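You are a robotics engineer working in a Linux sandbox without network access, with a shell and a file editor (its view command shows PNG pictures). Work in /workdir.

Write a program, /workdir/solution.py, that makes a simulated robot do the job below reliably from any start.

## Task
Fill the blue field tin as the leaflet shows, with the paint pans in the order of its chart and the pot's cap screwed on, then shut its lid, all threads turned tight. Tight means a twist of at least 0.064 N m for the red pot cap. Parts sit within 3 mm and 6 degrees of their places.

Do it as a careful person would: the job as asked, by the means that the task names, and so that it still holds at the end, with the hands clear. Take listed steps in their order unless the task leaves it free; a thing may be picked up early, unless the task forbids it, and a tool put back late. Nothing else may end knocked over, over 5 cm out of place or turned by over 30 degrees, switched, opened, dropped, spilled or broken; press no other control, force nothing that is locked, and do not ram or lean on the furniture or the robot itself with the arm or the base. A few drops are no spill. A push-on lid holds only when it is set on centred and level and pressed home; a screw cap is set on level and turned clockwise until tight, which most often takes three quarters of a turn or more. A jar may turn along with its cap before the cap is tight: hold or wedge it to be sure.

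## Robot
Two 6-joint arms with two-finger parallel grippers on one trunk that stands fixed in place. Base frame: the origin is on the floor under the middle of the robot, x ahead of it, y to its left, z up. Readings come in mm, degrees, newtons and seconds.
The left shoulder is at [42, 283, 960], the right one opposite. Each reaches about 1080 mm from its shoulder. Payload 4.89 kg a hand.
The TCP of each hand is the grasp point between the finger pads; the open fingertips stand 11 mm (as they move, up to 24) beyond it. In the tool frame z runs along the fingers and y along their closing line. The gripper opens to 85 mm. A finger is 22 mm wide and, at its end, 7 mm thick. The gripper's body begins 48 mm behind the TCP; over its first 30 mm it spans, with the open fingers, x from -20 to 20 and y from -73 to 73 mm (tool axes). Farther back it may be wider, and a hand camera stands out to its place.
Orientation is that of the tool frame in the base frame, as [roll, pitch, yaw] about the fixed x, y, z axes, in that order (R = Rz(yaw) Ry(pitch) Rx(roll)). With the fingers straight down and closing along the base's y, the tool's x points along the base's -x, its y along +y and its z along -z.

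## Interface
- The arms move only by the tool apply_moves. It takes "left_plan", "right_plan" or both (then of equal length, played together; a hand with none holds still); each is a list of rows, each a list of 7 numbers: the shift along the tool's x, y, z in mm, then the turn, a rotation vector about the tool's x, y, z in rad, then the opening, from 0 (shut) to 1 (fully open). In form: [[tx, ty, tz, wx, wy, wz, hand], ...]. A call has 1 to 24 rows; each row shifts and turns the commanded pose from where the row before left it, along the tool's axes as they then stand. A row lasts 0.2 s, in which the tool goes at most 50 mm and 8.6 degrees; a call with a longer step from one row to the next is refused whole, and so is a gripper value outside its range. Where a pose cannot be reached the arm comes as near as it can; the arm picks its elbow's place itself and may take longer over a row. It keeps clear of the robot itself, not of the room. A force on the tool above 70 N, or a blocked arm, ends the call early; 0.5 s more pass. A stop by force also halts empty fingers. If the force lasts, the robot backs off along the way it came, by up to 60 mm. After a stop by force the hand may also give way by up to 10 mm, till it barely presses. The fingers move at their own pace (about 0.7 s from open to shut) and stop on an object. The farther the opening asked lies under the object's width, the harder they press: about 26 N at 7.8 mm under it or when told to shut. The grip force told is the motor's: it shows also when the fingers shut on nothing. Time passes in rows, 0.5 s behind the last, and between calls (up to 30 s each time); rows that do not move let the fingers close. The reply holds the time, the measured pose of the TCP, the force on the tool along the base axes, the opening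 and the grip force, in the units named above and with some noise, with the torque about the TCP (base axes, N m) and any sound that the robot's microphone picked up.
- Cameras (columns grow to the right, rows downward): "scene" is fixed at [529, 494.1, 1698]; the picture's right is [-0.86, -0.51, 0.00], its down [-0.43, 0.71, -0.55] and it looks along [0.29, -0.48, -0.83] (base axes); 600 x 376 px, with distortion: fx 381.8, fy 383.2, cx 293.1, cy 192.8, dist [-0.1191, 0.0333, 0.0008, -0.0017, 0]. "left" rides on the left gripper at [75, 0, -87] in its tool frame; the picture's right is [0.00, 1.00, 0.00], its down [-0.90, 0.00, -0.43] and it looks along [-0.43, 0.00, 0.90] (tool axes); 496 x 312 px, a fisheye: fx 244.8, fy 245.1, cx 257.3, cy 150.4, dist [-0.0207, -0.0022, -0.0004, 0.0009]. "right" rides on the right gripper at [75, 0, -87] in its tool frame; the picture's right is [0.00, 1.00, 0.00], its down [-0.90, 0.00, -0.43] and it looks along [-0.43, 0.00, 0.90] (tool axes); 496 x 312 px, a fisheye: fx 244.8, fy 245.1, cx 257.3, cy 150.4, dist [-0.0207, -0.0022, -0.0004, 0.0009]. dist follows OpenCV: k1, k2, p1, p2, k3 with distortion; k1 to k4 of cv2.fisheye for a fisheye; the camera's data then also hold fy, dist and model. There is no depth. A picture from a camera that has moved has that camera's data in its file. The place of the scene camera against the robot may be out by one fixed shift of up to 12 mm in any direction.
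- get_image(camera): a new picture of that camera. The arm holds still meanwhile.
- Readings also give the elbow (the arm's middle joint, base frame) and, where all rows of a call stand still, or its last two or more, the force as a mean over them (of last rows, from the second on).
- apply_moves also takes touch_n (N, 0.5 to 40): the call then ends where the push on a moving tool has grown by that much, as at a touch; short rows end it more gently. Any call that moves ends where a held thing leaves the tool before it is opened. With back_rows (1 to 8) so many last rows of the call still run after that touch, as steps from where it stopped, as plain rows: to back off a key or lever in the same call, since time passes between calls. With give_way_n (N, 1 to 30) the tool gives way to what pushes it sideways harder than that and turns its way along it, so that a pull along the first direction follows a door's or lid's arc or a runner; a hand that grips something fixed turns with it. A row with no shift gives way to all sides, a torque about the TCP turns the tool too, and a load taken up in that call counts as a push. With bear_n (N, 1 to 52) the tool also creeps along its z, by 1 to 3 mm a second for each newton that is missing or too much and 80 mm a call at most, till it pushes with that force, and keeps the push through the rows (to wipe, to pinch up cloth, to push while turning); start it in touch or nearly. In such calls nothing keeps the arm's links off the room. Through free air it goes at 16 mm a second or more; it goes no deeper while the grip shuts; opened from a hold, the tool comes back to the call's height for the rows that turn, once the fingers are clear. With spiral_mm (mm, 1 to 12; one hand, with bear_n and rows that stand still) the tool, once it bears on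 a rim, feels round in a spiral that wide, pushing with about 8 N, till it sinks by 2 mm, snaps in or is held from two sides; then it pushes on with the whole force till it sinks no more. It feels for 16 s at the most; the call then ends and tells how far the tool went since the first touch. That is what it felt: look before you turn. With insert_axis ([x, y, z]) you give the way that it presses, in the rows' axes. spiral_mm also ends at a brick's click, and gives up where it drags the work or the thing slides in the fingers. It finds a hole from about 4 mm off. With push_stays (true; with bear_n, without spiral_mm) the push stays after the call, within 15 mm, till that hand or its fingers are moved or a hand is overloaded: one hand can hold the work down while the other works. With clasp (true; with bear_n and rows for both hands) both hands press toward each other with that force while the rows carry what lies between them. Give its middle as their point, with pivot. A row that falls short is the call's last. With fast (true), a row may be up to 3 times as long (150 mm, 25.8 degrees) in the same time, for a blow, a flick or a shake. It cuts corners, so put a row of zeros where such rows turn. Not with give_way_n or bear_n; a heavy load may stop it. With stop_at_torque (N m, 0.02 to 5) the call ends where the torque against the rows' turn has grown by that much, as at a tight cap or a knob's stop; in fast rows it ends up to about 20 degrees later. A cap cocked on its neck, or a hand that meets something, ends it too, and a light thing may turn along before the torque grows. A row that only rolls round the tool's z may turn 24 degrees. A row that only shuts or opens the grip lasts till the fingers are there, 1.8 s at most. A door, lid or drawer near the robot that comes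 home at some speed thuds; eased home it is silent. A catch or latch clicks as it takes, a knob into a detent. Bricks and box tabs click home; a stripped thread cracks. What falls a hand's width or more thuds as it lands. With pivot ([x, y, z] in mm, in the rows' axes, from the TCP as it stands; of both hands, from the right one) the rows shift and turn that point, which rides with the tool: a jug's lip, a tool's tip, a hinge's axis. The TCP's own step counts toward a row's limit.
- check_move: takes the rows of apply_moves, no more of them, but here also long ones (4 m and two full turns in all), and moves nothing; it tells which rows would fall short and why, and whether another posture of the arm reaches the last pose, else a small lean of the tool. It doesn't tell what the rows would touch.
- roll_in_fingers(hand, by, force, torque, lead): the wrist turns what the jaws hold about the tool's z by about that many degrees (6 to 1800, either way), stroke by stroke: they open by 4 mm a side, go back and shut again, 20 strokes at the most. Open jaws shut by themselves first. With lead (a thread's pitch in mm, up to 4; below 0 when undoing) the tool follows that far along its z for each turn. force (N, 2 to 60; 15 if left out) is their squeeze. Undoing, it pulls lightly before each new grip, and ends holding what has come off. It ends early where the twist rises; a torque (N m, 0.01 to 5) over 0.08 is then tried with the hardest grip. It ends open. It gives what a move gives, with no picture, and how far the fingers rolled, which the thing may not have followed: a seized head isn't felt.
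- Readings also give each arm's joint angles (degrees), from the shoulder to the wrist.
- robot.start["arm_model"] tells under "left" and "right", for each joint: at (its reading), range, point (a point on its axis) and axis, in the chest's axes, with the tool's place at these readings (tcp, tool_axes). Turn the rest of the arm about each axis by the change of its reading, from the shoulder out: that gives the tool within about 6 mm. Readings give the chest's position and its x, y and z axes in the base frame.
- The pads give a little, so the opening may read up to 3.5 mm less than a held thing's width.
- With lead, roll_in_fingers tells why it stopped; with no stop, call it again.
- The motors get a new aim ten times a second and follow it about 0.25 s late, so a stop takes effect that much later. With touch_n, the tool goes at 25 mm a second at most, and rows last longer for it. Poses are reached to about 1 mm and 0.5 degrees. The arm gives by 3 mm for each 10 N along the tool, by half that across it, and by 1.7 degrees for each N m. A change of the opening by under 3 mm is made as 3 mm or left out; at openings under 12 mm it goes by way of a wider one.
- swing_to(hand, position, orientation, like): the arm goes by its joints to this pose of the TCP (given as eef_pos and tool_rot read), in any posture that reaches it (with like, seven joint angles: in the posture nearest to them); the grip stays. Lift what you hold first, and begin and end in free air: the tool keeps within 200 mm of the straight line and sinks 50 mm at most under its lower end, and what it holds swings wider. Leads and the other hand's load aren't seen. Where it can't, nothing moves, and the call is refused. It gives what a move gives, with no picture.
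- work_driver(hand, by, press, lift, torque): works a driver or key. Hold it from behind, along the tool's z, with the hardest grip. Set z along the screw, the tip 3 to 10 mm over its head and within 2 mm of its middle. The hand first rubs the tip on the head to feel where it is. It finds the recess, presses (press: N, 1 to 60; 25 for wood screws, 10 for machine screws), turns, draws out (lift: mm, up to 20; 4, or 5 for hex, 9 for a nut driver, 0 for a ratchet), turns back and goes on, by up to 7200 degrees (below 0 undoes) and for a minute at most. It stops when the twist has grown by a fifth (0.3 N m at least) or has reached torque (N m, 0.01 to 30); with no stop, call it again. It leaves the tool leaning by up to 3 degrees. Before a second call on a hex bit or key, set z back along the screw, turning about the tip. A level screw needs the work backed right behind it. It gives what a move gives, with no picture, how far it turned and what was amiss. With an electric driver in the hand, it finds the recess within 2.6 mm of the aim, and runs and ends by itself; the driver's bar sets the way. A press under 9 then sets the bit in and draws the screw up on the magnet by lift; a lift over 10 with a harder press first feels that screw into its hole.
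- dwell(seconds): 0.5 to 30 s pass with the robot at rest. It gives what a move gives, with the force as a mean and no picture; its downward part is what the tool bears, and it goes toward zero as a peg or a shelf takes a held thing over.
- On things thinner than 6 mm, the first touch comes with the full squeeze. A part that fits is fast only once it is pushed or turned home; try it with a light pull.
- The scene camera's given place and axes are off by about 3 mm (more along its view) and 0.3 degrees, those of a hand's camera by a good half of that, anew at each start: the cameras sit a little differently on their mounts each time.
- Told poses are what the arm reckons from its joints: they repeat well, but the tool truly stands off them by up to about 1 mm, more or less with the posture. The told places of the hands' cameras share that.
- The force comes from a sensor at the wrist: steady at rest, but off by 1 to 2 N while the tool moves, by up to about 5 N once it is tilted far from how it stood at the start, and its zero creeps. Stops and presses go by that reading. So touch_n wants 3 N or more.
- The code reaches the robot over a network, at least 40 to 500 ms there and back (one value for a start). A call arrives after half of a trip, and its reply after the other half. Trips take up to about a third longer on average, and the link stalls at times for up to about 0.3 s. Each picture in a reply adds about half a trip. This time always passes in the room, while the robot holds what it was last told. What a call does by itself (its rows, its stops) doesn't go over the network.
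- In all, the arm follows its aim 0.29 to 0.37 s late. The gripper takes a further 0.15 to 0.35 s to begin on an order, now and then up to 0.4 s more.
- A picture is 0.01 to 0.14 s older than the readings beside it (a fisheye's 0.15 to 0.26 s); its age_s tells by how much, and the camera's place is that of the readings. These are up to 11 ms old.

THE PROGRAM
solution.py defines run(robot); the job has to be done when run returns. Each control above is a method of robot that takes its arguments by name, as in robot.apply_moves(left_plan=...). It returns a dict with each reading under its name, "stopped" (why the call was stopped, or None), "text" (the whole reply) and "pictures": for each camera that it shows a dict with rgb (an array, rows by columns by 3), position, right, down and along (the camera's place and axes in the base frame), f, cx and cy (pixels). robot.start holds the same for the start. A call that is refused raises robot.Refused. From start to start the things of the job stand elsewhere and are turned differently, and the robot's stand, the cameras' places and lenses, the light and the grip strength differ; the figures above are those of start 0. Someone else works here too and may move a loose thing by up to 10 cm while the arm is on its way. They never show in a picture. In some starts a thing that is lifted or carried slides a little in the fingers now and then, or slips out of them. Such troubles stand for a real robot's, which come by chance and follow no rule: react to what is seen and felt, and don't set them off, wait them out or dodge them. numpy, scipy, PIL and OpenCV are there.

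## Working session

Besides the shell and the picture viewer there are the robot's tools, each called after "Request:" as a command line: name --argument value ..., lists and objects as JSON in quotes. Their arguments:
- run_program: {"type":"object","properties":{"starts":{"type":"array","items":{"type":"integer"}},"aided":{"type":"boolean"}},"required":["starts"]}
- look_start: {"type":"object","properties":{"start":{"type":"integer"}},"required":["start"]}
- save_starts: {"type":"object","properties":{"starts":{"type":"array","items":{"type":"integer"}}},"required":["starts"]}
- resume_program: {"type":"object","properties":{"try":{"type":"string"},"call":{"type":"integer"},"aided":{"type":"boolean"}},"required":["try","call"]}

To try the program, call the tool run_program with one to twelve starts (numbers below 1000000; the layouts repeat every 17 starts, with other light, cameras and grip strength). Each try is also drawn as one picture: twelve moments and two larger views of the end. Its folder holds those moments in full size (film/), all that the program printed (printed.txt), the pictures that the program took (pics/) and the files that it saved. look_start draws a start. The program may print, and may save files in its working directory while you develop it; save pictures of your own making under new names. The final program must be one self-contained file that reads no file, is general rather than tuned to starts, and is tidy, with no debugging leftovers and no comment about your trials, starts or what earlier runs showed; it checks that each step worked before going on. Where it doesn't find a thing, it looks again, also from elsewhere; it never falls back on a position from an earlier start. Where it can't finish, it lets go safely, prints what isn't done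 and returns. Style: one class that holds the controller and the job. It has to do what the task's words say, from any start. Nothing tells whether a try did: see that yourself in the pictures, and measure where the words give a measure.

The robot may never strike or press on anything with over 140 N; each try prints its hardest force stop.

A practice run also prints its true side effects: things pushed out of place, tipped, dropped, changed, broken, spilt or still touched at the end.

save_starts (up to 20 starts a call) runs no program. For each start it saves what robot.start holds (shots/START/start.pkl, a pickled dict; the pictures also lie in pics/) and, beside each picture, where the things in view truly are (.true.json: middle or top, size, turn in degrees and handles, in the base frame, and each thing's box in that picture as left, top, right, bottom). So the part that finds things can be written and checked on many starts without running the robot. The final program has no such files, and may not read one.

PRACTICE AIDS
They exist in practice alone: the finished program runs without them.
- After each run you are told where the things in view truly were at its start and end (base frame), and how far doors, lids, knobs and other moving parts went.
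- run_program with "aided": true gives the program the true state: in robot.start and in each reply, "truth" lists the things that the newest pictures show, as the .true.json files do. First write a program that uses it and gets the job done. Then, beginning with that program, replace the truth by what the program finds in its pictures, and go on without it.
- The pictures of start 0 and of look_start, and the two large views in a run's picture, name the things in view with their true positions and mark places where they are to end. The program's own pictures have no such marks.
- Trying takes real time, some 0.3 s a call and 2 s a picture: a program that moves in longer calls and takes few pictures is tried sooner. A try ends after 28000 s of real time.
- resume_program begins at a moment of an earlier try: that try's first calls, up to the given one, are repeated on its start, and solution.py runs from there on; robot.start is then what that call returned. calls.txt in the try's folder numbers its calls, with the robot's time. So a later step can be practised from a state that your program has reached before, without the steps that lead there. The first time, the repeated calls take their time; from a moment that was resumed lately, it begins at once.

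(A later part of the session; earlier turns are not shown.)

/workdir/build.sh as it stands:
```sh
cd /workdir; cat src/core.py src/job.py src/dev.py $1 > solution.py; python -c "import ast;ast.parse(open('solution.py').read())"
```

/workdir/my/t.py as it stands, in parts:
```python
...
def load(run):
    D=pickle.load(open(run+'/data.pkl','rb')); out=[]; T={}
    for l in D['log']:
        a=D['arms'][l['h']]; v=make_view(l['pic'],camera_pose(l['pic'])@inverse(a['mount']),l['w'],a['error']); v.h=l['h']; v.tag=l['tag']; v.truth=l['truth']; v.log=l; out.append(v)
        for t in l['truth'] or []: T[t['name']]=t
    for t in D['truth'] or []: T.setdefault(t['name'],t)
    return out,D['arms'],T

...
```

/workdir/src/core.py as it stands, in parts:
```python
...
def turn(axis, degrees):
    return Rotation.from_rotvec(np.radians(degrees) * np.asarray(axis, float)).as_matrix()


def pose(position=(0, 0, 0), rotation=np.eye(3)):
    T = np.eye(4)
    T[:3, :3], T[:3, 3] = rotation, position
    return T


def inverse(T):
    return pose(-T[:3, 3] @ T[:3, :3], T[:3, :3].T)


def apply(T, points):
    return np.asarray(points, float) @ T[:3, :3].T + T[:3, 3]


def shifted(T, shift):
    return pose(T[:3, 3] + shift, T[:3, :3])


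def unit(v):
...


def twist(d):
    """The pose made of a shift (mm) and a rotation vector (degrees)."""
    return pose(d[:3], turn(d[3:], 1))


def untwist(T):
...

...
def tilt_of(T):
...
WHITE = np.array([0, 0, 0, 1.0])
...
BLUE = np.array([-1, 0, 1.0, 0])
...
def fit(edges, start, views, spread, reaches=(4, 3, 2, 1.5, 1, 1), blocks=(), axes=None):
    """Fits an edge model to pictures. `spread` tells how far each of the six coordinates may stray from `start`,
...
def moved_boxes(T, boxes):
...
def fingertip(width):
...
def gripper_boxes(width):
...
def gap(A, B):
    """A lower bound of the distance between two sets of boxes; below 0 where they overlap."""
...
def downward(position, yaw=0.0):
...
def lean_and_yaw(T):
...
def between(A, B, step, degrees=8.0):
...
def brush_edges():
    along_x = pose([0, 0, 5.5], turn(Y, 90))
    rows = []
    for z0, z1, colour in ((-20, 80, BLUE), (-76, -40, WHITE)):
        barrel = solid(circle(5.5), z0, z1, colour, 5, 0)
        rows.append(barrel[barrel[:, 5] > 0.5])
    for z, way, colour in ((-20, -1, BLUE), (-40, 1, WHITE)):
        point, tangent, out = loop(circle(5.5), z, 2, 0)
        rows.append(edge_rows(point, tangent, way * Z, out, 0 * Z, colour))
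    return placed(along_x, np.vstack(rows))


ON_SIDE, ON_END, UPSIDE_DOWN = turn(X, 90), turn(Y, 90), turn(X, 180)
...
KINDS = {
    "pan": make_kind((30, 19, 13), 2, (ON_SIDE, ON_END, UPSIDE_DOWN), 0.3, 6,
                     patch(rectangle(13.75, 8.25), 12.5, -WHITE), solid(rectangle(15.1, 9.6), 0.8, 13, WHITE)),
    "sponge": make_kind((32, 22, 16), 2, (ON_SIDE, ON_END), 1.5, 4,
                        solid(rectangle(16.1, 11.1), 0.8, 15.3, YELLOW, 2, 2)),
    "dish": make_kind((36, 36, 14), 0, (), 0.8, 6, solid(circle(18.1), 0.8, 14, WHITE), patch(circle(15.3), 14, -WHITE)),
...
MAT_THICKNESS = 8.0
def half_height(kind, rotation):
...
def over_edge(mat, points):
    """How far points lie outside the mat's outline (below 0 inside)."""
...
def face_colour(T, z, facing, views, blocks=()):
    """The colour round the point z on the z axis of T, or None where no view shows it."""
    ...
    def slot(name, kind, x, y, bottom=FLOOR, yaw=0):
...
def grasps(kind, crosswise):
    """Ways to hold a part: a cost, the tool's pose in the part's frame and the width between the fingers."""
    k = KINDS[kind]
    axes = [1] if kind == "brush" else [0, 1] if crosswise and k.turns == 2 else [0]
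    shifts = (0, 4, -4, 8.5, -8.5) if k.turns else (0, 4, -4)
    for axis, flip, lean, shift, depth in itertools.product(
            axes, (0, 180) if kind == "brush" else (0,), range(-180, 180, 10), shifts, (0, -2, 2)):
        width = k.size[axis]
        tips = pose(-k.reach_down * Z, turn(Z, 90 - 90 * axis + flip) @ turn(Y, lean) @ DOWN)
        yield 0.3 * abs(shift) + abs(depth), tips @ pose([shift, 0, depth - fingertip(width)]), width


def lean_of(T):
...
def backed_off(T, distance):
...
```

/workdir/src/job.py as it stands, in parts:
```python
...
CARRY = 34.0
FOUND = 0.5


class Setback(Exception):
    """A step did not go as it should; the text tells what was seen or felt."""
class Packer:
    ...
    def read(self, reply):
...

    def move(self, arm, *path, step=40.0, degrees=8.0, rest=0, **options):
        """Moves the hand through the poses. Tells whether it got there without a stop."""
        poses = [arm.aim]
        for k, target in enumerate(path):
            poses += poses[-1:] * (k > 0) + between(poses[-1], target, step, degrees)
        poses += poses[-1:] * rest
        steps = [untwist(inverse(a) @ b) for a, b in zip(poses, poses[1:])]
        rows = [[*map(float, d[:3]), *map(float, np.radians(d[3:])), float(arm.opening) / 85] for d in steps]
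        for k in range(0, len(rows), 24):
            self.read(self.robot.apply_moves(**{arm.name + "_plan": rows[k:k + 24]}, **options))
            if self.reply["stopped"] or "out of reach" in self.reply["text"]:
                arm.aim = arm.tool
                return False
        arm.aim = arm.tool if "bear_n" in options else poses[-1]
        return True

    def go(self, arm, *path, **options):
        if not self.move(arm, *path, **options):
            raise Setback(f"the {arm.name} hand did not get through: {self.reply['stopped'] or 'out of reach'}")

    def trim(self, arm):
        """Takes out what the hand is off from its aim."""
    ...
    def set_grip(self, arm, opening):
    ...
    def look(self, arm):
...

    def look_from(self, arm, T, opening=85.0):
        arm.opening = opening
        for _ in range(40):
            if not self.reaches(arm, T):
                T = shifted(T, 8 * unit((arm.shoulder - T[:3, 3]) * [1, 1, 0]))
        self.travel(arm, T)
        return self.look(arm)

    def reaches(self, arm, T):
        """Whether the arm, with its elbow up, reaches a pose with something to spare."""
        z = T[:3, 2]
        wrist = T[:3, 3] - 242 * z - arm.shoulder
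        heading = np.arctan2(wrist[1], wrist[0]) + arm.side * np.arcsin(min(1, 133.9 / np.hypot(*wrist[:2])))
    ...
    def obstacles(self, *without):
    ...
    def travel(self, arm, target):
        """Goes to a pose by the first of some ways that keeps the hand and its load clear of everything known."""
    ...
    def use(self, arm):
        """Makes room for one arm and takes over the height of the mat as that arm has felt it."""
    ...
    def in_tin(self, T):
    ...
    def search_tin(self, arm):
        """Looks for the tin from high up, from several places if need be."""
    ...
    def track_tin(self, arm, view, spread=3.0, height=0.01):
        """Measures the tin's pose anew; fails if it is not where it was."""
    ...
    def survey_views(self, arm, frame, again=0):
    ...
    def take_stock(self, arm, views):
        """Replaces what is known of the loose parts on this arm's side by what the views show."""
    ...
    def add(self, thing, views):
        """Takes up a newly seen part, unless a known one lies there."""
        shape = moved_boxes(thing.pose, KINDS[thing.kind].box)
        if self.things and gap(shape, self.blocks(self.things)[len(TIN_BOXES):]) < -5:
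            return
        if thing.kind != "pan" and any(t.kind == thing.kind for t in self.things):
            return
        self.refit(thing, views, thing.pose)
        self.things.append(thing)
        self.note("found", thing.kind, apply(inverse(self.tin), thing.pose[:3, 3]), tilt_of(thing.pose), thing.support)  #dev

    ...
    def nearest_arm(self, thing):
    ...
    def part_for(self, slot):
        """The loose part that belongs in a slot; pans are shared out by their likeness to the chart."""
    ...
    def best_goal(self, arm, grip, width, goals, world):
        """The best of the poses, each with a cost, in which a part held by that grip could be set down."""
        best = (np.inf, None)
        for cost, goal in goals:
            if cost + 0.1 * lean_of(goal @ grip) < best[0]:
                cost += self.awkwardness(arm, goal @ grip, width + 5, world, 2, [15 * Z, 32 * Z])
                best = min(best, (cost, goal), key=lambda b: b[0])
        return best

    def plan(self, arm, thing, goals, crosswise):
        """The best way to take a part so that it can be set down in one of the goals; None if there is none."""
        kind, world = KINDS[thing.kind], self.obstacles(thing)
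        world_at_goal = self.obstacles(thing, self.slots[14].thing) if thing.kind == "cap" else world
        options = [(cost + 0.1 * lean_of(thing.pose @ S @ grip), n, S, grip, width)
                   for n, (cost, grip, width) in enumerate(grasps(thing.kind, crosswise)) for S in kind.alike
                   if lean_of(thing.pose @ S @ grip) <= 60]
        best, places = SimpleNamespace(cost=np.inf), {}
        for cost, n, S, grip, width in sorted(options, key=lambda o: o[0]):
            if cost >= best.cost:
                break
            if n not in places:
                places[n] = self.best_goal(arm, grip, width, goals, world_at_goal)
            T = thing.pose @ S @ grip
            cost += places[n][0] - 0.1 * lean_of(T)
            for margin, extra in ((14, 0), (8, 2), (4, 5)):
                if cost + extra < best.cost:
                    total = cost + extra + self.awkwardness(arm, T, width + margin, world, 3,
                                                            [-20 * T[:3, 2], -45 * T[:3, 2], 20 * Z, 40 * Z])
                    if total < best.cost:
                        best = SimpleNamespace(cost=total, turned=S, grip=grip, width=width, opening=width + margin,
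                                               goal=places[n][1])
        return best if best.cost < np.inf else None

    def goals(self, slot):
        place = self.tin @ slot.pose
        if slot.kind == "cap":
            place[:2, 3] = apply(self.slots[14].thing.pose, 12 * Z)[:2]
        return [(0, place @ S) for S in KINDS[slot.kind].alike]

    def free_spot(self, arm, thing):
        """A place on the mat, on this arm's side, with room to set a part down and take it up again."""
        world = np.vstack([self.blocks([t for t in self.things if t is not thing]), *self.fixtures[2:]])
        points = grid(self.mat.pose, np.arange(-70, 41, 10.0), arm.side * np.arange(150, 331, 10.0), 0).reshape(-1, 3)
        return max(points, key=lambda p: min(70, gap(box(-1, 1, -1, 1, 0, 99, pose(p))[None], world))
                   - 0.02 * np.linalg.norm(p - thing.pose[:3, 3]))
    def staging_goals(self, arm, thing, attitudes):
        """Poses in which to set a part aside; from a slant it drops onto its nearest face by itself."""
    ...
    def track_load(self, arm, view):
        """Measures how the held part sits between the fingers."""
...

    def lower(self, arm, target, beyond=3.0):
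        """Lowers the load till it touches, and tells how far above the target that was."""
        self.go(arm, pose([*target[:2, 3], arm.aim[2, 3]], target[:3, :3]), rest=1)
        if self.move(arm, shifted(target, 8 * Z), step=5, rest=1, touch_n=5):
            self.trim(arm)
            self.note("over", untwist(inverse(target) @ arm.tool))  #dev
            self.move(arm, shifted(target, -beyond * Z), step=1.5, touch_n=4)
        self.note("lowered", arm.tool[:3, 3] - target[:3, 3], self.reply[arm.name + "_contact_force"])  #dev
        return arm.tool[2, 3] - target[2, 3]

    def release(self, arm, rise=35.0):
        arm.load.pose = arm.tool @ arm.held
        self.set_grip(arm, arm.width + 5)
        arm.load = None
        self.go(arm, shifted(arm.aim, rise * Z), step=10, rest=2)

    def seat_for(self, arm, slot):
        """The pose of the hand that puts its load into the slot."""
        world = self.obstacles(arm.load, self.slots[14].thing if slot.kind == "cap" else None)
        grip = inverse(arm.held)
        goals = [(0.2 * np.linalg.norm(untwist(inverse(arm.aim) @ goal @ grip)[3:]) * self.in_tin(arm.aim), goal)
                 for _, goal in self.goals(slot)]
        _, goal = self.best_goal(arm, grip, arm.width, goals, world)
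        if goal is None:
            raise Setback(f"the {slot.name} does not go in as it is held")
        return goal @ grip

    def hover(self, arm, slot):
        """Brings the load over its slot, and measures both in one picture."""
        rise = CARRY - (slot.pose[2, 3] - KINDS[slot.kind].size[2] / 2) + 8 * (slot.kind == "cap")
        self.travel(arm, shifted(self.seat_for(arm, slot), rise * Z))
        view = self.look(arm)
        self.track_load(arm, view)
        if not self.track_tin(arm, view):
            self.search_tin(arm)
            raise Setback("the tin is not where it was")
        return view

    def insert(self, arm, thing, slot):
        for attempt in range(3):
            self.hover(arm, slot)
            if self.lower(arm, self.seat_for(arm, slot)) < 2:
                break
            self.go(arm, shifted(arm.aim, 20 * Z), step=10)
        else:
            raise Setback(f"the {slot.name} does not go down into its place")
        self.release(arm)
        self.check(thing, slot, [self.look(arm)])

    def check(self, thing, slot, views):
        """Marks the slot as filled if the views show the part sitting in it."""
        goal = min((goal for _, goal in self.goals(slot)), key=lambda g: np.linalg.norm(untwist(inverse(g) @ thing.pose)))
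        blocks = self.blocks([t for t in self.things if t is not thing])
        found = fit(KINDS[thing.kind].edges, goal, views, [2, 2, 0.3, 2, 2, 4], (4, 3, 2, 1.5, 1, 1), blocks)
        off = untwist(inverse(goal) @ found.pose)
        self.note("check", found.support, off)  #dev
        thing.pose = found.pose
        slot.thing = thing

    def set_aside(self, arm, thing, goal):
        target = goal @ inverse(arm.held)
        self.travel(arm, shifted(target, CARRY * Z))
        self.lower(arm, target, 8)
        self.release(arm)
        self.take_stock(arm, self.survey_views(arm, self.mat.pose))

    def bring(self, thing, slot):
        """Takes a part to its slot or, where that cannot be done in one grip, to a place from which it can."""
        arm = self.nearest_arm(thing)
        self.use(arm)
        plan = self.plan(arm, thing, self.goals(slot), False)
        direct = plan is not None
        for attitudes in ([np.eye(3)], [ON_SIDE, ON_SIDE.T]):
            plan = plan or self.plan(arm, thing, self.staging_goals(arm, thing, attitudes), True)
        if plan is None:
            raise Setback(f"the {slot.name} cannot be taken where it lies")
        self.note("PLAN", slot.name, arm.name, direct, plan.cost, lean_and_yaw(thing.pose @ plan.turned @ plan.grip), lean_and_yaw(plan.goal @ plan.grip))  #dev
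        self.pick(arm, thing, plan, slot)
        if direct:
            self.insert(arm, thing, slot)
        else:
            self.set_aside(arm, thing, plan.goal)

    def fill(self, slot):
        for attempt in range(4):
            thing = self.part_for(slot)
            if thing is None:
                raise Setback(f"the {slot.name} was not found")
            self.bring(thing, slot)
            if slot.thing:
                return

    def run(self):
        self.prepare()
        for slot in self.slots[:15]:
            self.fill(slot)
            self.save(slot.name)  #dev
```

View /workdir/my/a.png

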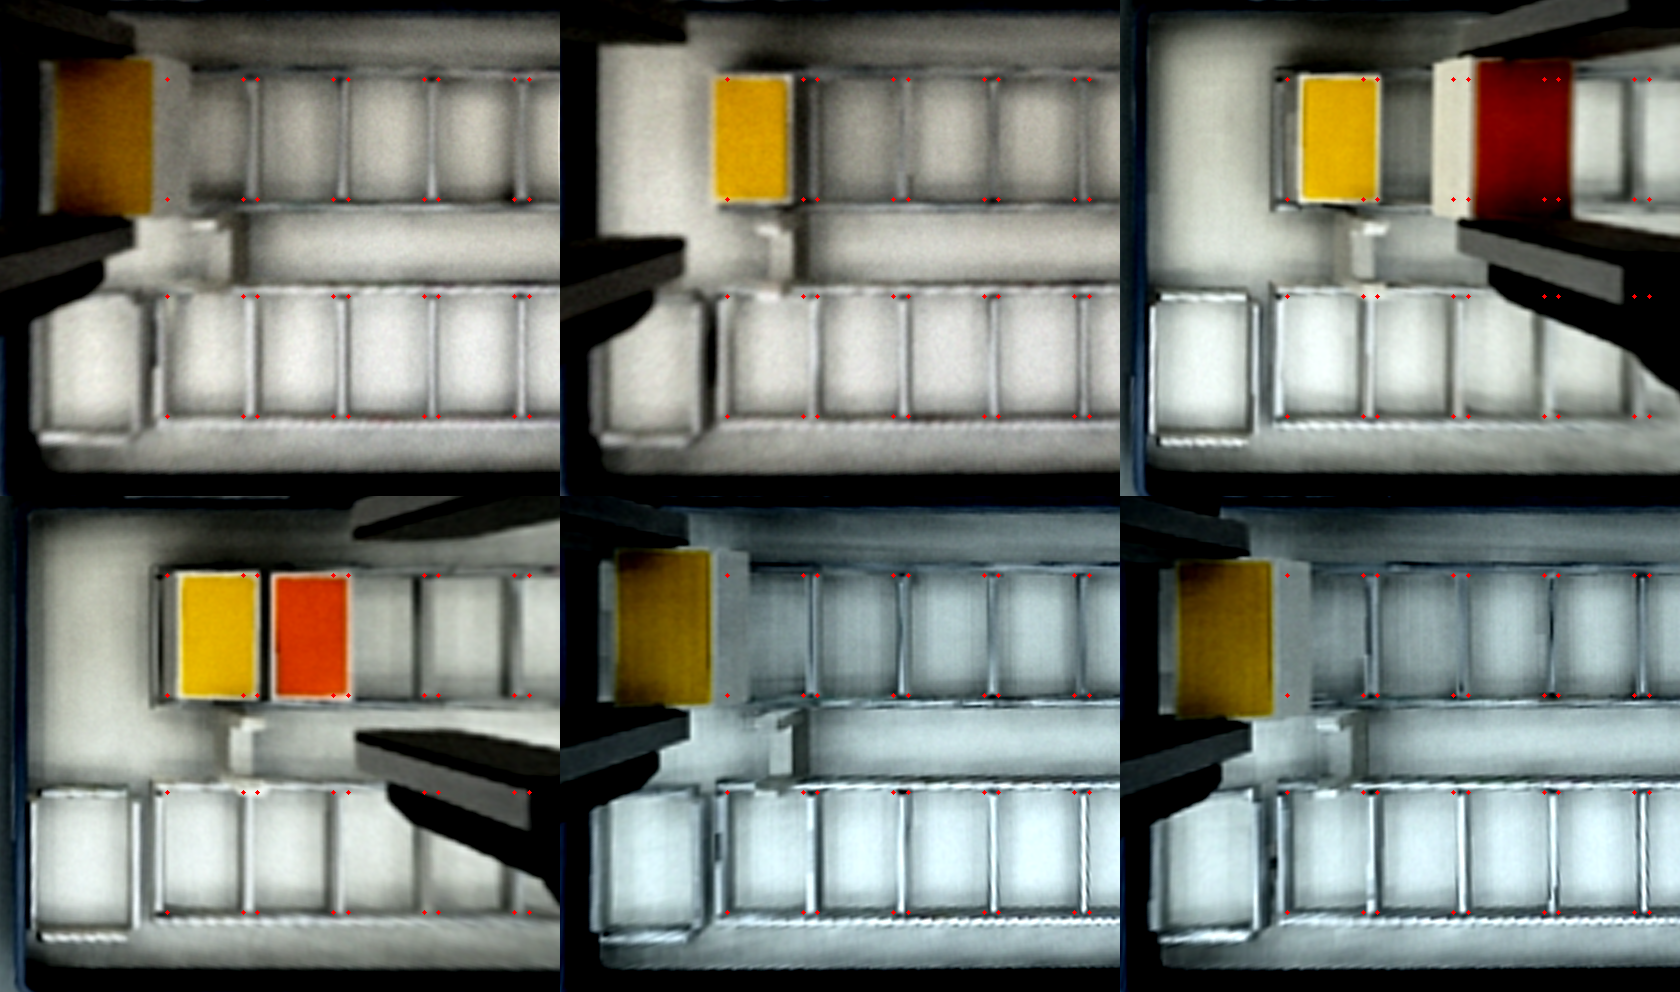

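```bash
cd /workdir; cat > my/ed.py <<'E'
import re
def replace_def(path, name, new, method=False):
    s=open(path).read(); ind='    ' if method else ''
    m=re.search(r'^%sdef %s\(.*?(?=^\n*(?:%s)(?:def |class |# ----|[A-Z_]+(?:, [A-Z_]+)* = )|\Z)'%(ind,name,ind+'|' if method else ''),s,re.S|re.M) if False else None
    i=s.index('\n%sdef %s('%(ind,name))+1
    lines=s[i:].split('\n'); n=1
    while n<len(lines) and (lines[n]=='' or lines[n].startswith(ind+' ')): n+=1
    while lines[n-1]=='': n-=1
    j=i+len('\n'.join(lines[:n]))
    open(path,'w').write(s[:i]+new.strip('\n')+s[j:])
def core(name,new): replace_def('src/core.py',name,new)
def job(name,new): replace_def('src/job.py',name,new,True)
def sub(path,a,b,n=1):
    path='src/%s.py'%path; s=open(path).read(); assert s.count(a)>=1,a; assert n==0 or s.count(a)==n,(s.count(a),a); open(path,'w').write(s.replace(a,b))
E
python - <<'E'
import sys; sys.path.insert(0,'my')
from ed import *
core('at_rest','''
def rests(kind, T, mat):
    """The ways in which a part at about this pose can be lying: each a pose, and whether that is flat."""
    R, outside = T[:3, :3], over_edge(mat, T[:3, 3])
    up = np.argmax(np.abs(R[2]))
    up = R[:, up] * np.sign(R[2, up])
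    slant = np.degrees(np.arccos(min(1, up[2])))
    level = turn(unit(np.cross(up, Z)), slant) @ R
    corners = np.array(list(itertools.product((-0.5, 0.5), repeat=3))) * KINDS[kind].size
    overlap = -over_edge(mat, apply(T, corners)).min()
    for rotation, ground, possible in ((level, 0, slant < 25 and outside < 5),
                                       (level, -MAT_THICKNESS, slant < 25 and outside > 5 and overlap < 8),
                                       (R, -MAT_THICKNESS, slant > 5 and outside > -3 and overlap > -2)):
        if possible:
            yield pose([*T[:2, 3], mat.pose[2, 3] + ground + half_height(kind, rotation)], rotation), rotation is level
''')
sub('core','''    for z, way, colour in ((-20, -1, BLUE), (-40, 1, WHITE)):''','''    for z, way, colour in ((85, 1, BLUE), (-20, -1, BLUE), (-40, 1, WHITE)):''')
sub('core','''    shifts = (0, 4, -4, 8.5, -8.5) if k.turns else (0, 4, -4)''','''    shifts = (0, 4, -4, 8.5, -8.5) if k.turns else (0,)''')
job('refit','''
    def refit(self, thing, views):
        """Measures the pose of a lying part anew, helped by what it must be lying on."""
        edges, blocks = KINDS[thing.kind].edges, self.blocks([t for t in self.things if t is not thing])
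        reaches = (5, 3, 2, 1.5, 1, 1)
        best = fit(edges, thing.pose, views, [3, 3, 1.5, 4, 4, 6], reaches, blocks)
        thing.flat = thing.kind == "brush"
        if not thing.flat and not self.in_tin(thing.pose):
            best.evidence -= 8 + 0.2 * abs(best.evidence)
            for T, flat in [*rests(thing.kind, best.pose, self.mat), *rests(thing.kind, thing.pose, self.mat)]:
                found = fit(edges, T, views, [3, 3, 0.1, 0.1, 0.1, 6] if flat else [3, 3, 0.3, 2, 2, 6], reaches, blocks)
                found.evidence += 5 * flat
                if found.evidence > best.evidence:
                    best, thing.flat = found, flat
        thing.pose, thing.support = best.pose, best.support
        paint = face_colour(thing.pose, 6, 1, views, blocks)
        thing.paint = thing.paint if paint is None else paint
''')
sub('job','self.refit(thing, views, thing.pose)','self.refit(thing, views)')
job('look_from','''
    def look_from(self, arm, T, opening=85.0):
        """Takes a picture from the pose, or from the nearest one that is within reach and clear."""
        arm.opening = opening
        for _ in range(40):
            if not self.reaches(arm, T):
                T = shifted(T, 8 * unit((arm.shoulder - T[:3, 3]) * [1, 1, 0]))
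            elif self.tin is not None and gap(moved_boxes(T, gripper_boxes(opening)), self.obstacles(arm.load)) < 8:
                T = shifted(T, 8 * Z)
        self.travel(arm, T)
        return self.look(arm)
''')
sub('job','''            if cost + 0.1 * lean_of(goal @ grip) < best[0]:
''','''            cost += 0.05 * lean_of(goal @ grip)
            if cost + 0.1 * lean_of(goal @ grip) < best[0]:
''')
job('goals','''
    def goals(self, slot):
        place = self.tin @ slot.pose
        if slot.kind == "cap":
            place[:2, 3] = apply(self.under(slot).pose, 12 * Z)[:2]
        return [(0, place @ S) for S in KINDS[slot.kind].alike]

    def under(self, slot):
        """The pot, for the slot of the cap."""
        return next(s.thing for s in self.slots if s.kind == "pot") if slot.kind == "cap" else None
''')
sub('job','''    def plan(self, arm, thing, goals, crosswise):''','''    def plan(self, arm, thing, goals, crosswise, under=None):''')
sub('job','''        world_at_goal = self.obstacles(thing, self.slots[14].thing) if thing.kind == "cap" else world
''','''        world_at_goal = self.obstacles(thing, under)
''')
job('pick','''
    def choose_plan(self, arm, thing, slot):
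        """A plan to take a part to its slot or, where one grip cannot do that, to a place from which it can be done."""
        plan = self.plan(arm, thing, self.goals(slot), False, self.under(slot))
        direct = plan is not None
        for attitudes in ([np.eye(3)], [ON_SIDE, ON_SIDE.T]):
            plan = plan or self.plan(arm, thing, self.staging_goals(arm, thing, attitudes), True)
        if plan is None:
            raise Setback(f"the {slot.name} cannot be taken where it lies")
        plan.direct = direct
        self.note("PLAN", slot.name, arm.name, direct, plan.cost, "flat" * thing.flat, np.r_[lean_and_yaw(thing.pose @ plan.turned @ plan.grip)], np.r_[lean_and_yaw(plan.goal @ plan.grip)], plan.opening, inverse(plan.grip)[:3, 3])  #dev
        return plan

    def approach(self, arm, thing, slot):
        """Brings the hand over a part, looking again from near by. Gives the plan for taking it."""
        views = []

        def measure():
            before = thing.pose
            self.refit(thing, views)
            change = np.linalg.norm(untwist(inverse(before) @ thing.pose).reshape(2, 3), axis=1)
            self.note("close look", thing.support, "flat" * thing.flat, tilt_of(thing.pose), untwist(inverse(before) @ thing.pose))  #dev
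            if thing.support < FOUND - 0.05 or change[0] > 10:
                raise Setback(f"the {slot.name} is not where it was")
            if self.part_for(slot) is not thing:
                raise Setback(f"from near by the {slot.name} has another colour")
            return (change < [3, 5]).all()

        if not thing.flat:
            views += [self.look_from(arm, downward(thing.pose[:3, 3] + 85 * Z, yaw), 50) for yaw in (70, -70)]
            measure()
        for _ in range(3):
            plan = self.choose_plan(arm, thing, slot)
            arm.opening = plan.opening
            self.travel(arm, backed_off(thing.pose @ plan.turned @ plan.grip, 45))
            views.append(self.look(arm))
            if measure():
                return plan
        raise Setback(f"the {slot.name} cannot be measured")

    def pick(self, arm, thing, plan):
        target = thing.pose @ plan.turned @ plan.grip
        self.go(arm, backed_off(target, 18))
        self.go(arm, target, step=4, touch_n=6)
        self.trim(arm)
        self.set_grip(arm, plan.width - KINDS[thing.kind].squeeze)
        self.note("gripped", arm.width, self.reply[arm.name + "_grasp_force"], untwist(inverse(target) @ arm.tool))  #dev
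        if not (self.holds(arm) and plan.width - 4.5 < arm.width < plan.width + 3):
            self.set_grip(arm, plan.opening)
            raise Setback(f"the fingers did not shut well on the {thing.kind}")
        off = (inverse(arm.tool) @ target)[:3, 3]
        arm.load, arm.held = thing, shifted(inverse(plan.grip), off * [1, 0, 1])
        rise = self.tin[2, 3] + CARRY + half_height(thing.kind, thing.pose[:3, :3]) - thing.pose[2, 3]
        self.go(arm, shifted(arm.aim, max(rise, 15) * Z), step=15, rest=2)
        self.track_load(arm, self.look(arm))

    def holds(self, arm):
        return self.reply[arm.name + "_grasp_force"] > 1 and arm.width > arm.opening + 0.3
''')
job('lower','''
    def lower(self, arm, target, beyond=3.0):
        """Lowers the load till it touches, and tells how far above the target that was."""
        self.go(arm, pose([*target[:2, 3], arm.aim[2, 3]], target[:3, :3]))
        if self.move(arm, shifted(target, 7 * Z), step=5, touch_n=5):
            self.trim(arm)
            self.move(arm, shifted(target, -beyond * Z), step=1.5, touch_n=4)
        return self.height_over(arm, target)

    def height_over(self, arm, target):
        self.note("lowered", arm.tool[:3, 3] - target[:3, 3], self.reply[arm.name + "_contact_force"], lean_and_yaw(target)[1])  #dev
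        if not self.holds(arm):
            raise Setback(f"the {arm.load.kind} has slipped out of the fingers")
        return arm.tool[2, 3] - target[2, 3]

    def feel_in(self, arm, target):
        """Lowers the load into its place; where it lands on a rim, tries again a little to each side."""
        if self.lower(arm, target) < SEATED:
            return True
        for shift in (X, -X, Y, -Y):
            beside = shifted(target, 1.1 * target[:3, :3] @ shift * [1, 1, 0])
            self.go(arm, pose([*beside[:2, 3], arm.tool[2, 3] + 3], target[:3, :3]))
            self.move(arm, shifted(beside, -3 * Z), step=1.5, touch_n=4)
            if self.height_over(arm, target) < SEATED:
                return True
        return False
''')
sub('job','FOUND = 0.5\n','FOUND = 0.5\nSEATED = 1.8\n')
job('seat_for','''
    def seat_for(self, arm, slot):
        """The pose of the hand that puts its load into the slot."""
        grip, goals = inverse(arm.held), []
        for _, goal in self.goals(slot):
            yaw = lean_and_yaw(goal @ grip)[1]
            wanted = lean_and_yaw(arm.aim)[1] if self.in_tin(arm.aim) else STROKE if slot.kind == "cap" else yaw
            goals.append((0.2 * abs(yaw - wanted), goal))
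        _, goal = self.best_goal(arm, grip, arm.width, goals, self.obstacles(arm.load, self.under(slot)))
        if goal is None:
            raise Setback(f"the {slot.name} does not go in as it is held")
        return goal @ grip
''')
sub('job','FOUND = 0.5\n','FOUND = 0.5\nSTROKE = 80.0\n')
job('hover','''
    def hover(self, arm, slot):
        """Brings the load over its slot, and measures both in one picture."""
        rise = max(CARRY - slot.pose[2, 3] + KINDS[slot.kind].size[2] / 2, 18)
        for _ in range(3):
            self.travel(arm, shifted(self.seat_for(arm, slot), rise * Z))
            view = self.look(arm)
            self.track_load(arm, view)
            if self.track_tin(arm, view):
                return
            self.search_tin(arm)
        raise Setback("the tin cannot be measured")
''')
job('insert','''
    def insert(self, arm, thing, slot):
        for attempt in range(2):
            self.hover(arm, slot)
            if self.feel_in(arm, self.seat_for(arm, slot)):
                break
            self.go(arm, shifted(arm.aim, 20 * Z), step=10)
        else:
            self.hover(arm, slot)
            if self.lower(arm, self.seat_for(arm, slot)) > 6:
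                raise Setback(f"the {slot.name} does not go down into its place")
        if slot.kind == "cap":
            self.screw(arm, self.under(slot))
        self.release(arm)
        self.check(thing, slot, [self.look(arm)])

    def screw(self, arm, pot):
        """Turns the held cap clockwise, stroke by stroke, till it twice holds against the twist."""
        width, stops = KINDS["cap"].size[0], 0
        for stroke in range(10):
            axis, yaw = pose(apply(arm.tool, arm.held[:3, 3])), lean_and_yaw(arm.aim)[1]
            path = [axis @ pose(rotation=turn(Z, -a)) @ inverse(axis) @ arm.aim for a in np.arange(0, yaw + STROKE, 6.6)]
            self.turn_through(arm, path[1:], bear_n=8, stop_at_torque=0.09)
            stops = stops + 1 if "torque" in (self.reply["stopped"] or "") else 0
            self.note("stroke", arm.tool[:3, 3] - self.tin[:3, 3], yaw - lean_and_yaw(arm.tool)[1], self.reply[arm.name + "_contact_force"], str(self.reply[arm.name + "_ft_torque"]), self.reply["stopped"])  #dev
            if stops == 2:
                return
            self.set_grip(arm, width + 10)
            self.go(arm, downward([*arm.tool[:2, 3], self.tin[2, 3] + 24.5 + fingertip(width)], STROKE), degrees=20)
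            self.trim(arm)
            self.set_grip(arm, width - KINDS["cap"].squeeze)
            arm.held[:2, 3] = 0
        raise Setback("the cap does not get tight")
''')
job('move','''
    def move(self, arm, *path, step=40.0, degrees=8.0, rest=0, **options):
        """Moves the hand through the poses, halting at each. Tells whether it got there without a stop."""
        poses = [arm.aim]
        for k, target in enumerate(path):
            poses += poses[-1:] * (k > 0) + between(poses[-1], target, step, degrees)
        return self.play(arm, poses[1:] + poses[-1:] * rest, **options)

    def play(self, arm, poses, **options):
        """Sends one row for each pose."""
        steps = [untwist(inverse(a) @ b) for a, b in zip([arm.aim] + poses, poses)]
        rows = [[*map(float, d[:3]), *map(float, np.radians(d[3:])), float(arm.opening) / 85] for d in steps]
        for k in range(0, len(rows), 24):
            self.read(self.robot.apply_moves(**{arm.name + "_plan": rows[k:k + 24]}, **options))
            if self.reply["stopped"] or "out of reach" in self.reply["text"]:
                arm.aim = arm.tool
                return False
        arm.aim = arm.tool if "bear_n" in options else poses[-1]
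        return True
''')
sub('job','self.turn_through(arm, path[1:], bear_n','self.play(arm, path[1:25], bear_n')
sub('job',', STROKE), degrees=20)',', STROKE))')
job('bring','''
    def bring(self, thing, slot):
        arm = self.nearest_arm(thing)
        self.use(arm)
        plan = self.approach(arm, thing, slot)
        self.pick(arm, thing, plan)
        if plan.direct:
            self.insert(arm, thing, slot)
        else:
            self.set_aside(arm, plan.goal)
            self.take_stock(arm, self.survey_views(arm, self.mat.pose))

    def let_go(self, arm):
        """After a setback: draws the hand back, and puts down on the mat whatever it still holds."""
        thing = arm.load
        if thing is not None and not self.holds(arm):
            self.things = [t for t in self.things if t is not thing]
            arm.load = None
        self.move(arm, backed_off(arm.tool, 20), shifted(backed_off(arm.tool, 20), 20 * Z), step=10, touch_n=10)
        if arm.load is not None:
            R = (downward([0, 0, 0]) @ arm.held)[:3, :3]
            self.set_aside(arm, pose(self.free_spot(arm, thing) + half_height(thing.kind, R) * Z, R))

    def look_round(self, arm, again):
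        """Looks anew at the tin and at this arm's side of the table."""
        self.use(arm)
        if not self.track_tin(arm, self.look_from(arm, self.tin @ downward([-30, 20 * arm.side, 170]))):
            self.search_tin(arm)
        self.take_stock(arm, self.survey_views(arm, self.mat.pose, again))
''')
job('set_aside','''
    def set_aside(self, arm, goal):
        target = goal @ inverse(arm.held)
        self.travel(arm, shifted(target, CARRY * Z))
        self.lower(arm, target, 8)
        self.release(arm)
''')
job('fill','''
    def fill(self, slot):
        searches = 0
        for attempt in range(10):
            thing = self.part_for(slot)
            try:
                if thing is None:
                    for arm in sorted(self.arms.values(), key=lambda a: a is not self.arm):
                        if self.part_for(slot) is None:
                            self.look_round(arm, searches + 1)
                    searches += 1
                else:
                    self.bring(thing, slot)
            except Setback as setback:
                print(f"Trying again: {setback}.")
                self.note("SETBACK", setback)  #dev
                self.let_go(self.arm)
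                self.look_round(self.arm, 0)
            if slot.thing is not None:
                return
            if searches > 3:
                break
        raise Setback(f"the {slot.name} could not be {'put in' if thing else 'found'}")
''')
sub('job','for slot in self.slots[:15]:','for slot in self.slots:')
E
sh build.sh; python -c "import solution"
```

```text
(no output)
```

Request:
run_program --starts '[31,17,21,22]' --aided true

```text
start 31: the program ran to its end; ended at 829 s after 558 calls; force stops 0; side effects: none; picture: runs/016_start31/film.png
truly, at the start (base frame, mm): blue field tin middle [638.0, -5.0, 769.0], turned -90.0 degrees; yellow paint pan middle [768.0, -287.0, 764.0], turned -83.0 degrees; orange paint pan middle [683.0, 262.0, 764.0], turned -136.0 degrees; red paint pan middle [568.0, -367.0, 764.0], turned 140.0 degrees; pink paint pan middle [740.0, 361.0, 764.0], turned -61.0 degrees; purple paint pan middle [579.0, 182.0, 764.0], turned 158.0 degrees; blue paint pan middle [692.0, -390.0, 760.0], turned -147.0 degrees; teal paint pan middle [641.0, 384.0, 756.0], turned 121.0 degrees; green paint pan middle [728.0, -163.0, 764.0], turned 130.0 degrees; beige paint pan middle [710.0, 212.0, 764.0], turned 138.0 degrees; brown paint pan middle [641.0, -194.0, 764.0], turned -31.0 degrees; grey paint pan middle [687.0, -228.0, 764.0], turned -14.0 degrees; black paint pan middle [654.0, 200.0, 764.0], turned 106.0 degrees; small wiping sponge middle [599.0, 286.0, 766.0], turned 8.0 degrees; little mixing dish middle [675.0, 325.0, 765.0], turned -90.0 degrees; square water pot middle [620.0, -373.0, 770.0], turned 48.0 degrees
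truly, at the end (base frame, mm): blue field tin middle [638.0, -4.0, 769.0], turned -90.0 degrees; yellow paint pan middle [664.0, 64.0, 768.0], turned 90.0 degrees; orange paint pan middle [664.0, 42.0, 768.0], turned 90.0 degrees; red paint pan middle [664.0, 19.0, 768.0], turned 89.0 degrees; pink paint pan middle [664.0, -4.0, 768.0], turned 90.0 degrees; purple paint pan middle [663.0, -26.0, 768.0], turned -90.0 degrees; blue paint pan middle [663.0, -49.0, 768.0], turned 90.0 degrees; teal paint pan middle [610.0, 65.0, 768.0], turned 90.0 degrees; green paint pan middle [610.0, 42.0, 768.0], turned 89.0 degrees; beige paint pan middle [610.0, 20.0, 768.0], turned -90.0 degrees; brown paint pan middle [609.0, -3.0, 768.0], turned 90.0 degrees; grey paint pan middle [609.0, -25.0, 768.0], turned 90.0 degrees; black paint pan middle [610.0, -48.0, 768.0], turned -90.0 degrees; small wiping sponge middle [607.0, 94.0, 772.0], turned 90.0 degrees; little mixing dish middle [607.0, -91.0, 769.0], turned -1.0 degrees; square water pot middle [665.0, -91.0, 774.0], turned 1.0 degrees
Trying again: the paint pan 10 does not go in as it is held.
Trying again: the paint pan 12 does not go in as it is held.
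real 937 s, 558 calls, 107 pictures

start 17: the program ran to its end; ended at 954 s after 558 calls; force stops 0; side effects: none; picture: runs/016_start17/film.png
truly, at the start (base frame, mm): blue field tin middle [788.0, -55.0, 769.0], turned -90.0 degrees; yellow paint pan middle [912.0, -415.0, 764.0], turned 11.0 degrees; orange paint pan middle [821.0, 325.0, 760.0], turned -84.0 degrees; red paint pan middle [800.0, -326.0, 764.0], turned -73.0 degrees; pink paint pan middle [795.0, 171.0, 764.0], turned 178.0 degrees; purple paint pan middle [735.0, 148.0, 764.0], turned 93.0 degrees; blue paint pan middle [719.0, -343.0, 764.0], turned -8.0 degrees; teal paint pan middle [810.0, 114.0, 764.0], turned -93.0 degrees; green paint pan middle [897.0, -325.0, 764.0], turned 116.0 degrees; beige paint pan middle [863.0, 151.0, 764.0], turned 159.0 degrees; brown paint pan middle [771.0, -439.0, 759.0], turned -98.0 degrees; grey paint pan middle [801.0, -382.0, 764.0], turned 113.0 degrees; black paint pan middle [775.0, 242.0, 764.0], turned -173.0 degrees; small wiping sponge middle [732.0, 328.0, 763.0], turned 30.0 degrees; little mixing dish middle [905.0, 334.0, 757.0], turned 95.0 degrees; square water pot middle [907.0, -246.0, 770.0], turned -78.0 degrees
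truly, at the end (base frame, mm): blue field tin middle [789.0, -55.0, 769.0], turned -90.0 degrees; yellow paint pan middle [815.0, 13.0, 768.0], turned 90.0 degrees; orange paint pan middle [815.0, -9.0, 768.0], turned 90.0 degrees; red paint pan middle [815.0, -32.0, 768.0], turned 90.0 degrees; pink paint pan middle [815.0, -54.0, 768.0], turned -89.0 degrees; purple paint pan middle [814.0, -77.0, 768.0], turned -90.0 degrees; blue paint pan middle [814.0, -99.0, 768.0], turned -90.0 degrees; teal paint pan middle [760.0, 13.0, 768.0], turned -90.0 degrees; green paint pan middle [761.0, -9.0, 768.0], turned -90.0 degrees; beige paint pan middle [761.0, -32.0, 768.0], turned -90.0 degrees; brown paint pan middle [761.0, -54.0, 768.0], turned 91.0 degrees; grey paint pan middle [760.0, -76.0, 770.0], turned 90.0 degrees; black paint pan middle [761.0, -99.0, 768.0], turned -90.0 degrees; small wiping sponge middle [758.0, 41.0, 772.0], turned 90.0 degrees; little mixing dish middle [759.0, -143.0, 769.0], turned -81.0 degrees; square water pot middle [817.0, -142.0, 774.0], turned 91.0 degrees
Trying again: the right hand did not get through: stopped in row 6 (right hand): the held thing left the tool; the commanded pose is now the measured one.
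Trying again: the left hand did not get through: stopped in row 5 (left hand): the force on the tool changed by as much as was asked; the commanded pose now lies on the row's line, as far along as the tool got.
real 1057 s, 558 calls, 109 pictures

start 21: the program ran to its end; ended at 964 s after 653 calls; force stops 0; side effects: none; picture: runs/016_start21/film.png
truly, at the start (base frame, mm): blue field tin middle [738.0, -55.0, 769.0], turned -90.0 degrees; yellow paint pan middle [783.0, -436.0, 760.0], turned 71.0 degrees; orange paint pan middle [785.0, 93.0, 764.0], turned 75.0 degrees; red paint pan middle [865.0, -308.0, 764.0], turned 142.0 degrees; pink paint pan middle [688.0, 234.0, 764.0], turned 177.0 degrees; purple paint pan middle [673.0, 88.0, 764.0], turned -99.0 degrees; blue paint pan middle [814.0, -365.0, 764.0], turned 110.0 degrees; teal paint pan middle [799.0, 145.0, 764.0], turned 52.0 degrees; green paint pan middle [743.0, -328.0, 764.0], turned -176.0 degrees; beige paint pan middle [741.0, 204.0, 764.0], turned -71.0 degrees; brown paint pan middle [879.0, -364.0, 764.0], turned 31.0 degrees; grey paint pan middle [714.0, -217.0, 764.0], turned 39.0 degrees; black paint pan middle [795.0, 291.0, 764.0], turned 122.0 degrees; small wiping sponge middle [810.0, 200.0, 766.0], turned -149.0 degrees; little mixing dish middle [680.0, 343.0, 757.0], turned 177.0 degrees; square water pot middle [794.0, -287.0, 770.0], turned 28.0 degrees
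truly, at the end (base frame, mm): blue field tin middle [738.0, -58.0, 769.0], turned -90.0 degrees; yellow paint pan middle [763.0, 11.0, 768.0], turned 90.0 degrees; orange paint pan middle [764.0, -12.0, 768.0], turned -90.0 degrees; red paint pan middle [764.0, -34.0, 768.0], turned 91.0 degrees; pink paint pan middle [764.0, -57.0, 768.0], turned -90.0 degrees; purple paint pan middle [764.0, -80.0, 768.0], turned -90.0 degrees; blue paint pan middle [764.0, -102.0, 768.0], turned 90.0 degrees; teal paint pan middle [710.0, 10.0, 768.0], turned -90.0 degrees; green paint pan middle [710.0, -12.0, 768.0], turned -89.0 degrees; beige paint pan middle [710.0, -35.0, 768.0], turned -90.0 degrees; brown paint pan middle [710.0, -57.0, 768.0], turned -90.0 degrees; grey paint pan middle [710.0, -80.0, 768.0], turned -90.0 degrees; black paint pan middle [710.0, -102.0, 770.0], turned 90.0 degrees; small wiping sponge middle [706.0, 38.0, 772.0], turned -90.0 degrees; little mixing dish middle [708.0, -145.0, 769.0], turned 30.0 degrees; square water pot middle [766.0, -145.0, 774.0], turned 1.0 degrees
Trying again: the sponge does not go in as it is held.
Trying again: the left hand did not get through: stopped in row 1 (left hand): the held thing left the tool; the commanded pose is now the measured one.
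Trying again: the fingers did not shut well on the sponge.
real 1143 s, 653 calls, 119 pictures

start 22: the program ran to its end; ended at 458 s after 259 calls; force stops 0; side effects: none; picture: runs/016_start22/film.png
truly, at the start (base frame, mm): blue field tin middle [788.0, 95.0, 769.0], turned -90.0 degrees; yellow paint pan middle [754.0, -299.0, 756.0], turned -136.0 degrees; orange paint pan middle [728.0, 377.0, 764.0], turned 28.0 degrees; red paint pan middle [872.0, -195.0, 764.0], turned -34.0 degrees; pink paint pan middle [862.0, 305.0, 764.0], turned 28.0 degrees; purple paint pan middle [813.0, 299.0, 764.0], turned 9.0 degrees; blue paint pan middle [890.0, -81.0, 764.0], turned 92.0 degrees; teal paint pan middle [802.0, 349.0, 764.0], turned -5.0 degrees; green paint pan middle [926.0, -163.0, 764.0], turned -92.0 degrees; beige paint pan middle [757.0, 312.0, 764.0], turned -90.0 degrees; brown paint pan middle [876.0, -137.0, 764.0], turned 30.0 degrees; grey paint pan middle [800.0, -163.0, 764.0], turned 167.0 degrees; black paint pan middle [864.0, 493.0, 756.0], turned 146.0 degrees; small wiping sponge middle [756.0, 450.0, 766.0], turned -65.0 degrees; little mixing dish middle [825.0, 425.0, 765.0], turned -90.0 degrees; square water pot middle [892.0, -245.0, 770.0], turned 10.0 degrees
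truly, at the end (base frame, mm): blue field tin middle [788.0, 95.0, 769.0], turned -90.0 degrees; yellow paint pan middle [767.0, -84.0, 764.0], turned -90.0 degrees; orange paint pan middle [728.0, 377.0, 764.0], turned 28.0 degrees; red paint pan middle [872.0, -195.0, 764.0], turned -34.0 degrees; pink paint pan middle [862.0, 305.0, 764.0], turned 28.0 degrees; purple paint pan middle [813.0, 299.0, 764.0], turned 9.0 degrees; blue paint pan middle [890.0, -81.0, 764.0], turned 92.0 degrees; teal paint pan middle [802.0, 349.0, 764.0], turned -5.0 degrees; green paint pan middle [926.0, -163.0, 764.0], turned -92.0 degrees; beige paint pan middle [757.0, 312.0, 764.0], turned -90.0 degrees; brown paint pan middle [876.0, -137.0, 764.0], turned 30.0 degrees; grey paint pan middle [800.0, -163.0, 764.0], turned 167.0 degrees; black paint pan middle [864.0, 493.0, 756.0], turned 146.0 degrees; small wiping sponge middle [756.0, 450.0, 766.0], turned -65.0 degrees; little mixing dish middle [825.0, 425.0, 765.0], turned -90.0 degrees; square water pot middle [892.0, -245.0, 770.0], turned 10.0 degrees
Traceback (most recent call last):
  File "solution.py", line 1293, in run
    job = Packer(spy); job.run()
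                       ~~~~~~~^^
  File "solution.py", line 1260, in run
    self.fill(slot)
    ~~~~~~~~~^^^^^^
  File "solution.py", line 1255, in fill
    raise Setback(f"the {slot.name} could not be {'put in' if thing else 'found'}")
<run_path>.Setback: the paint pan 1 could not be put in

real 503 s, 259 calls, 67 pictures
```

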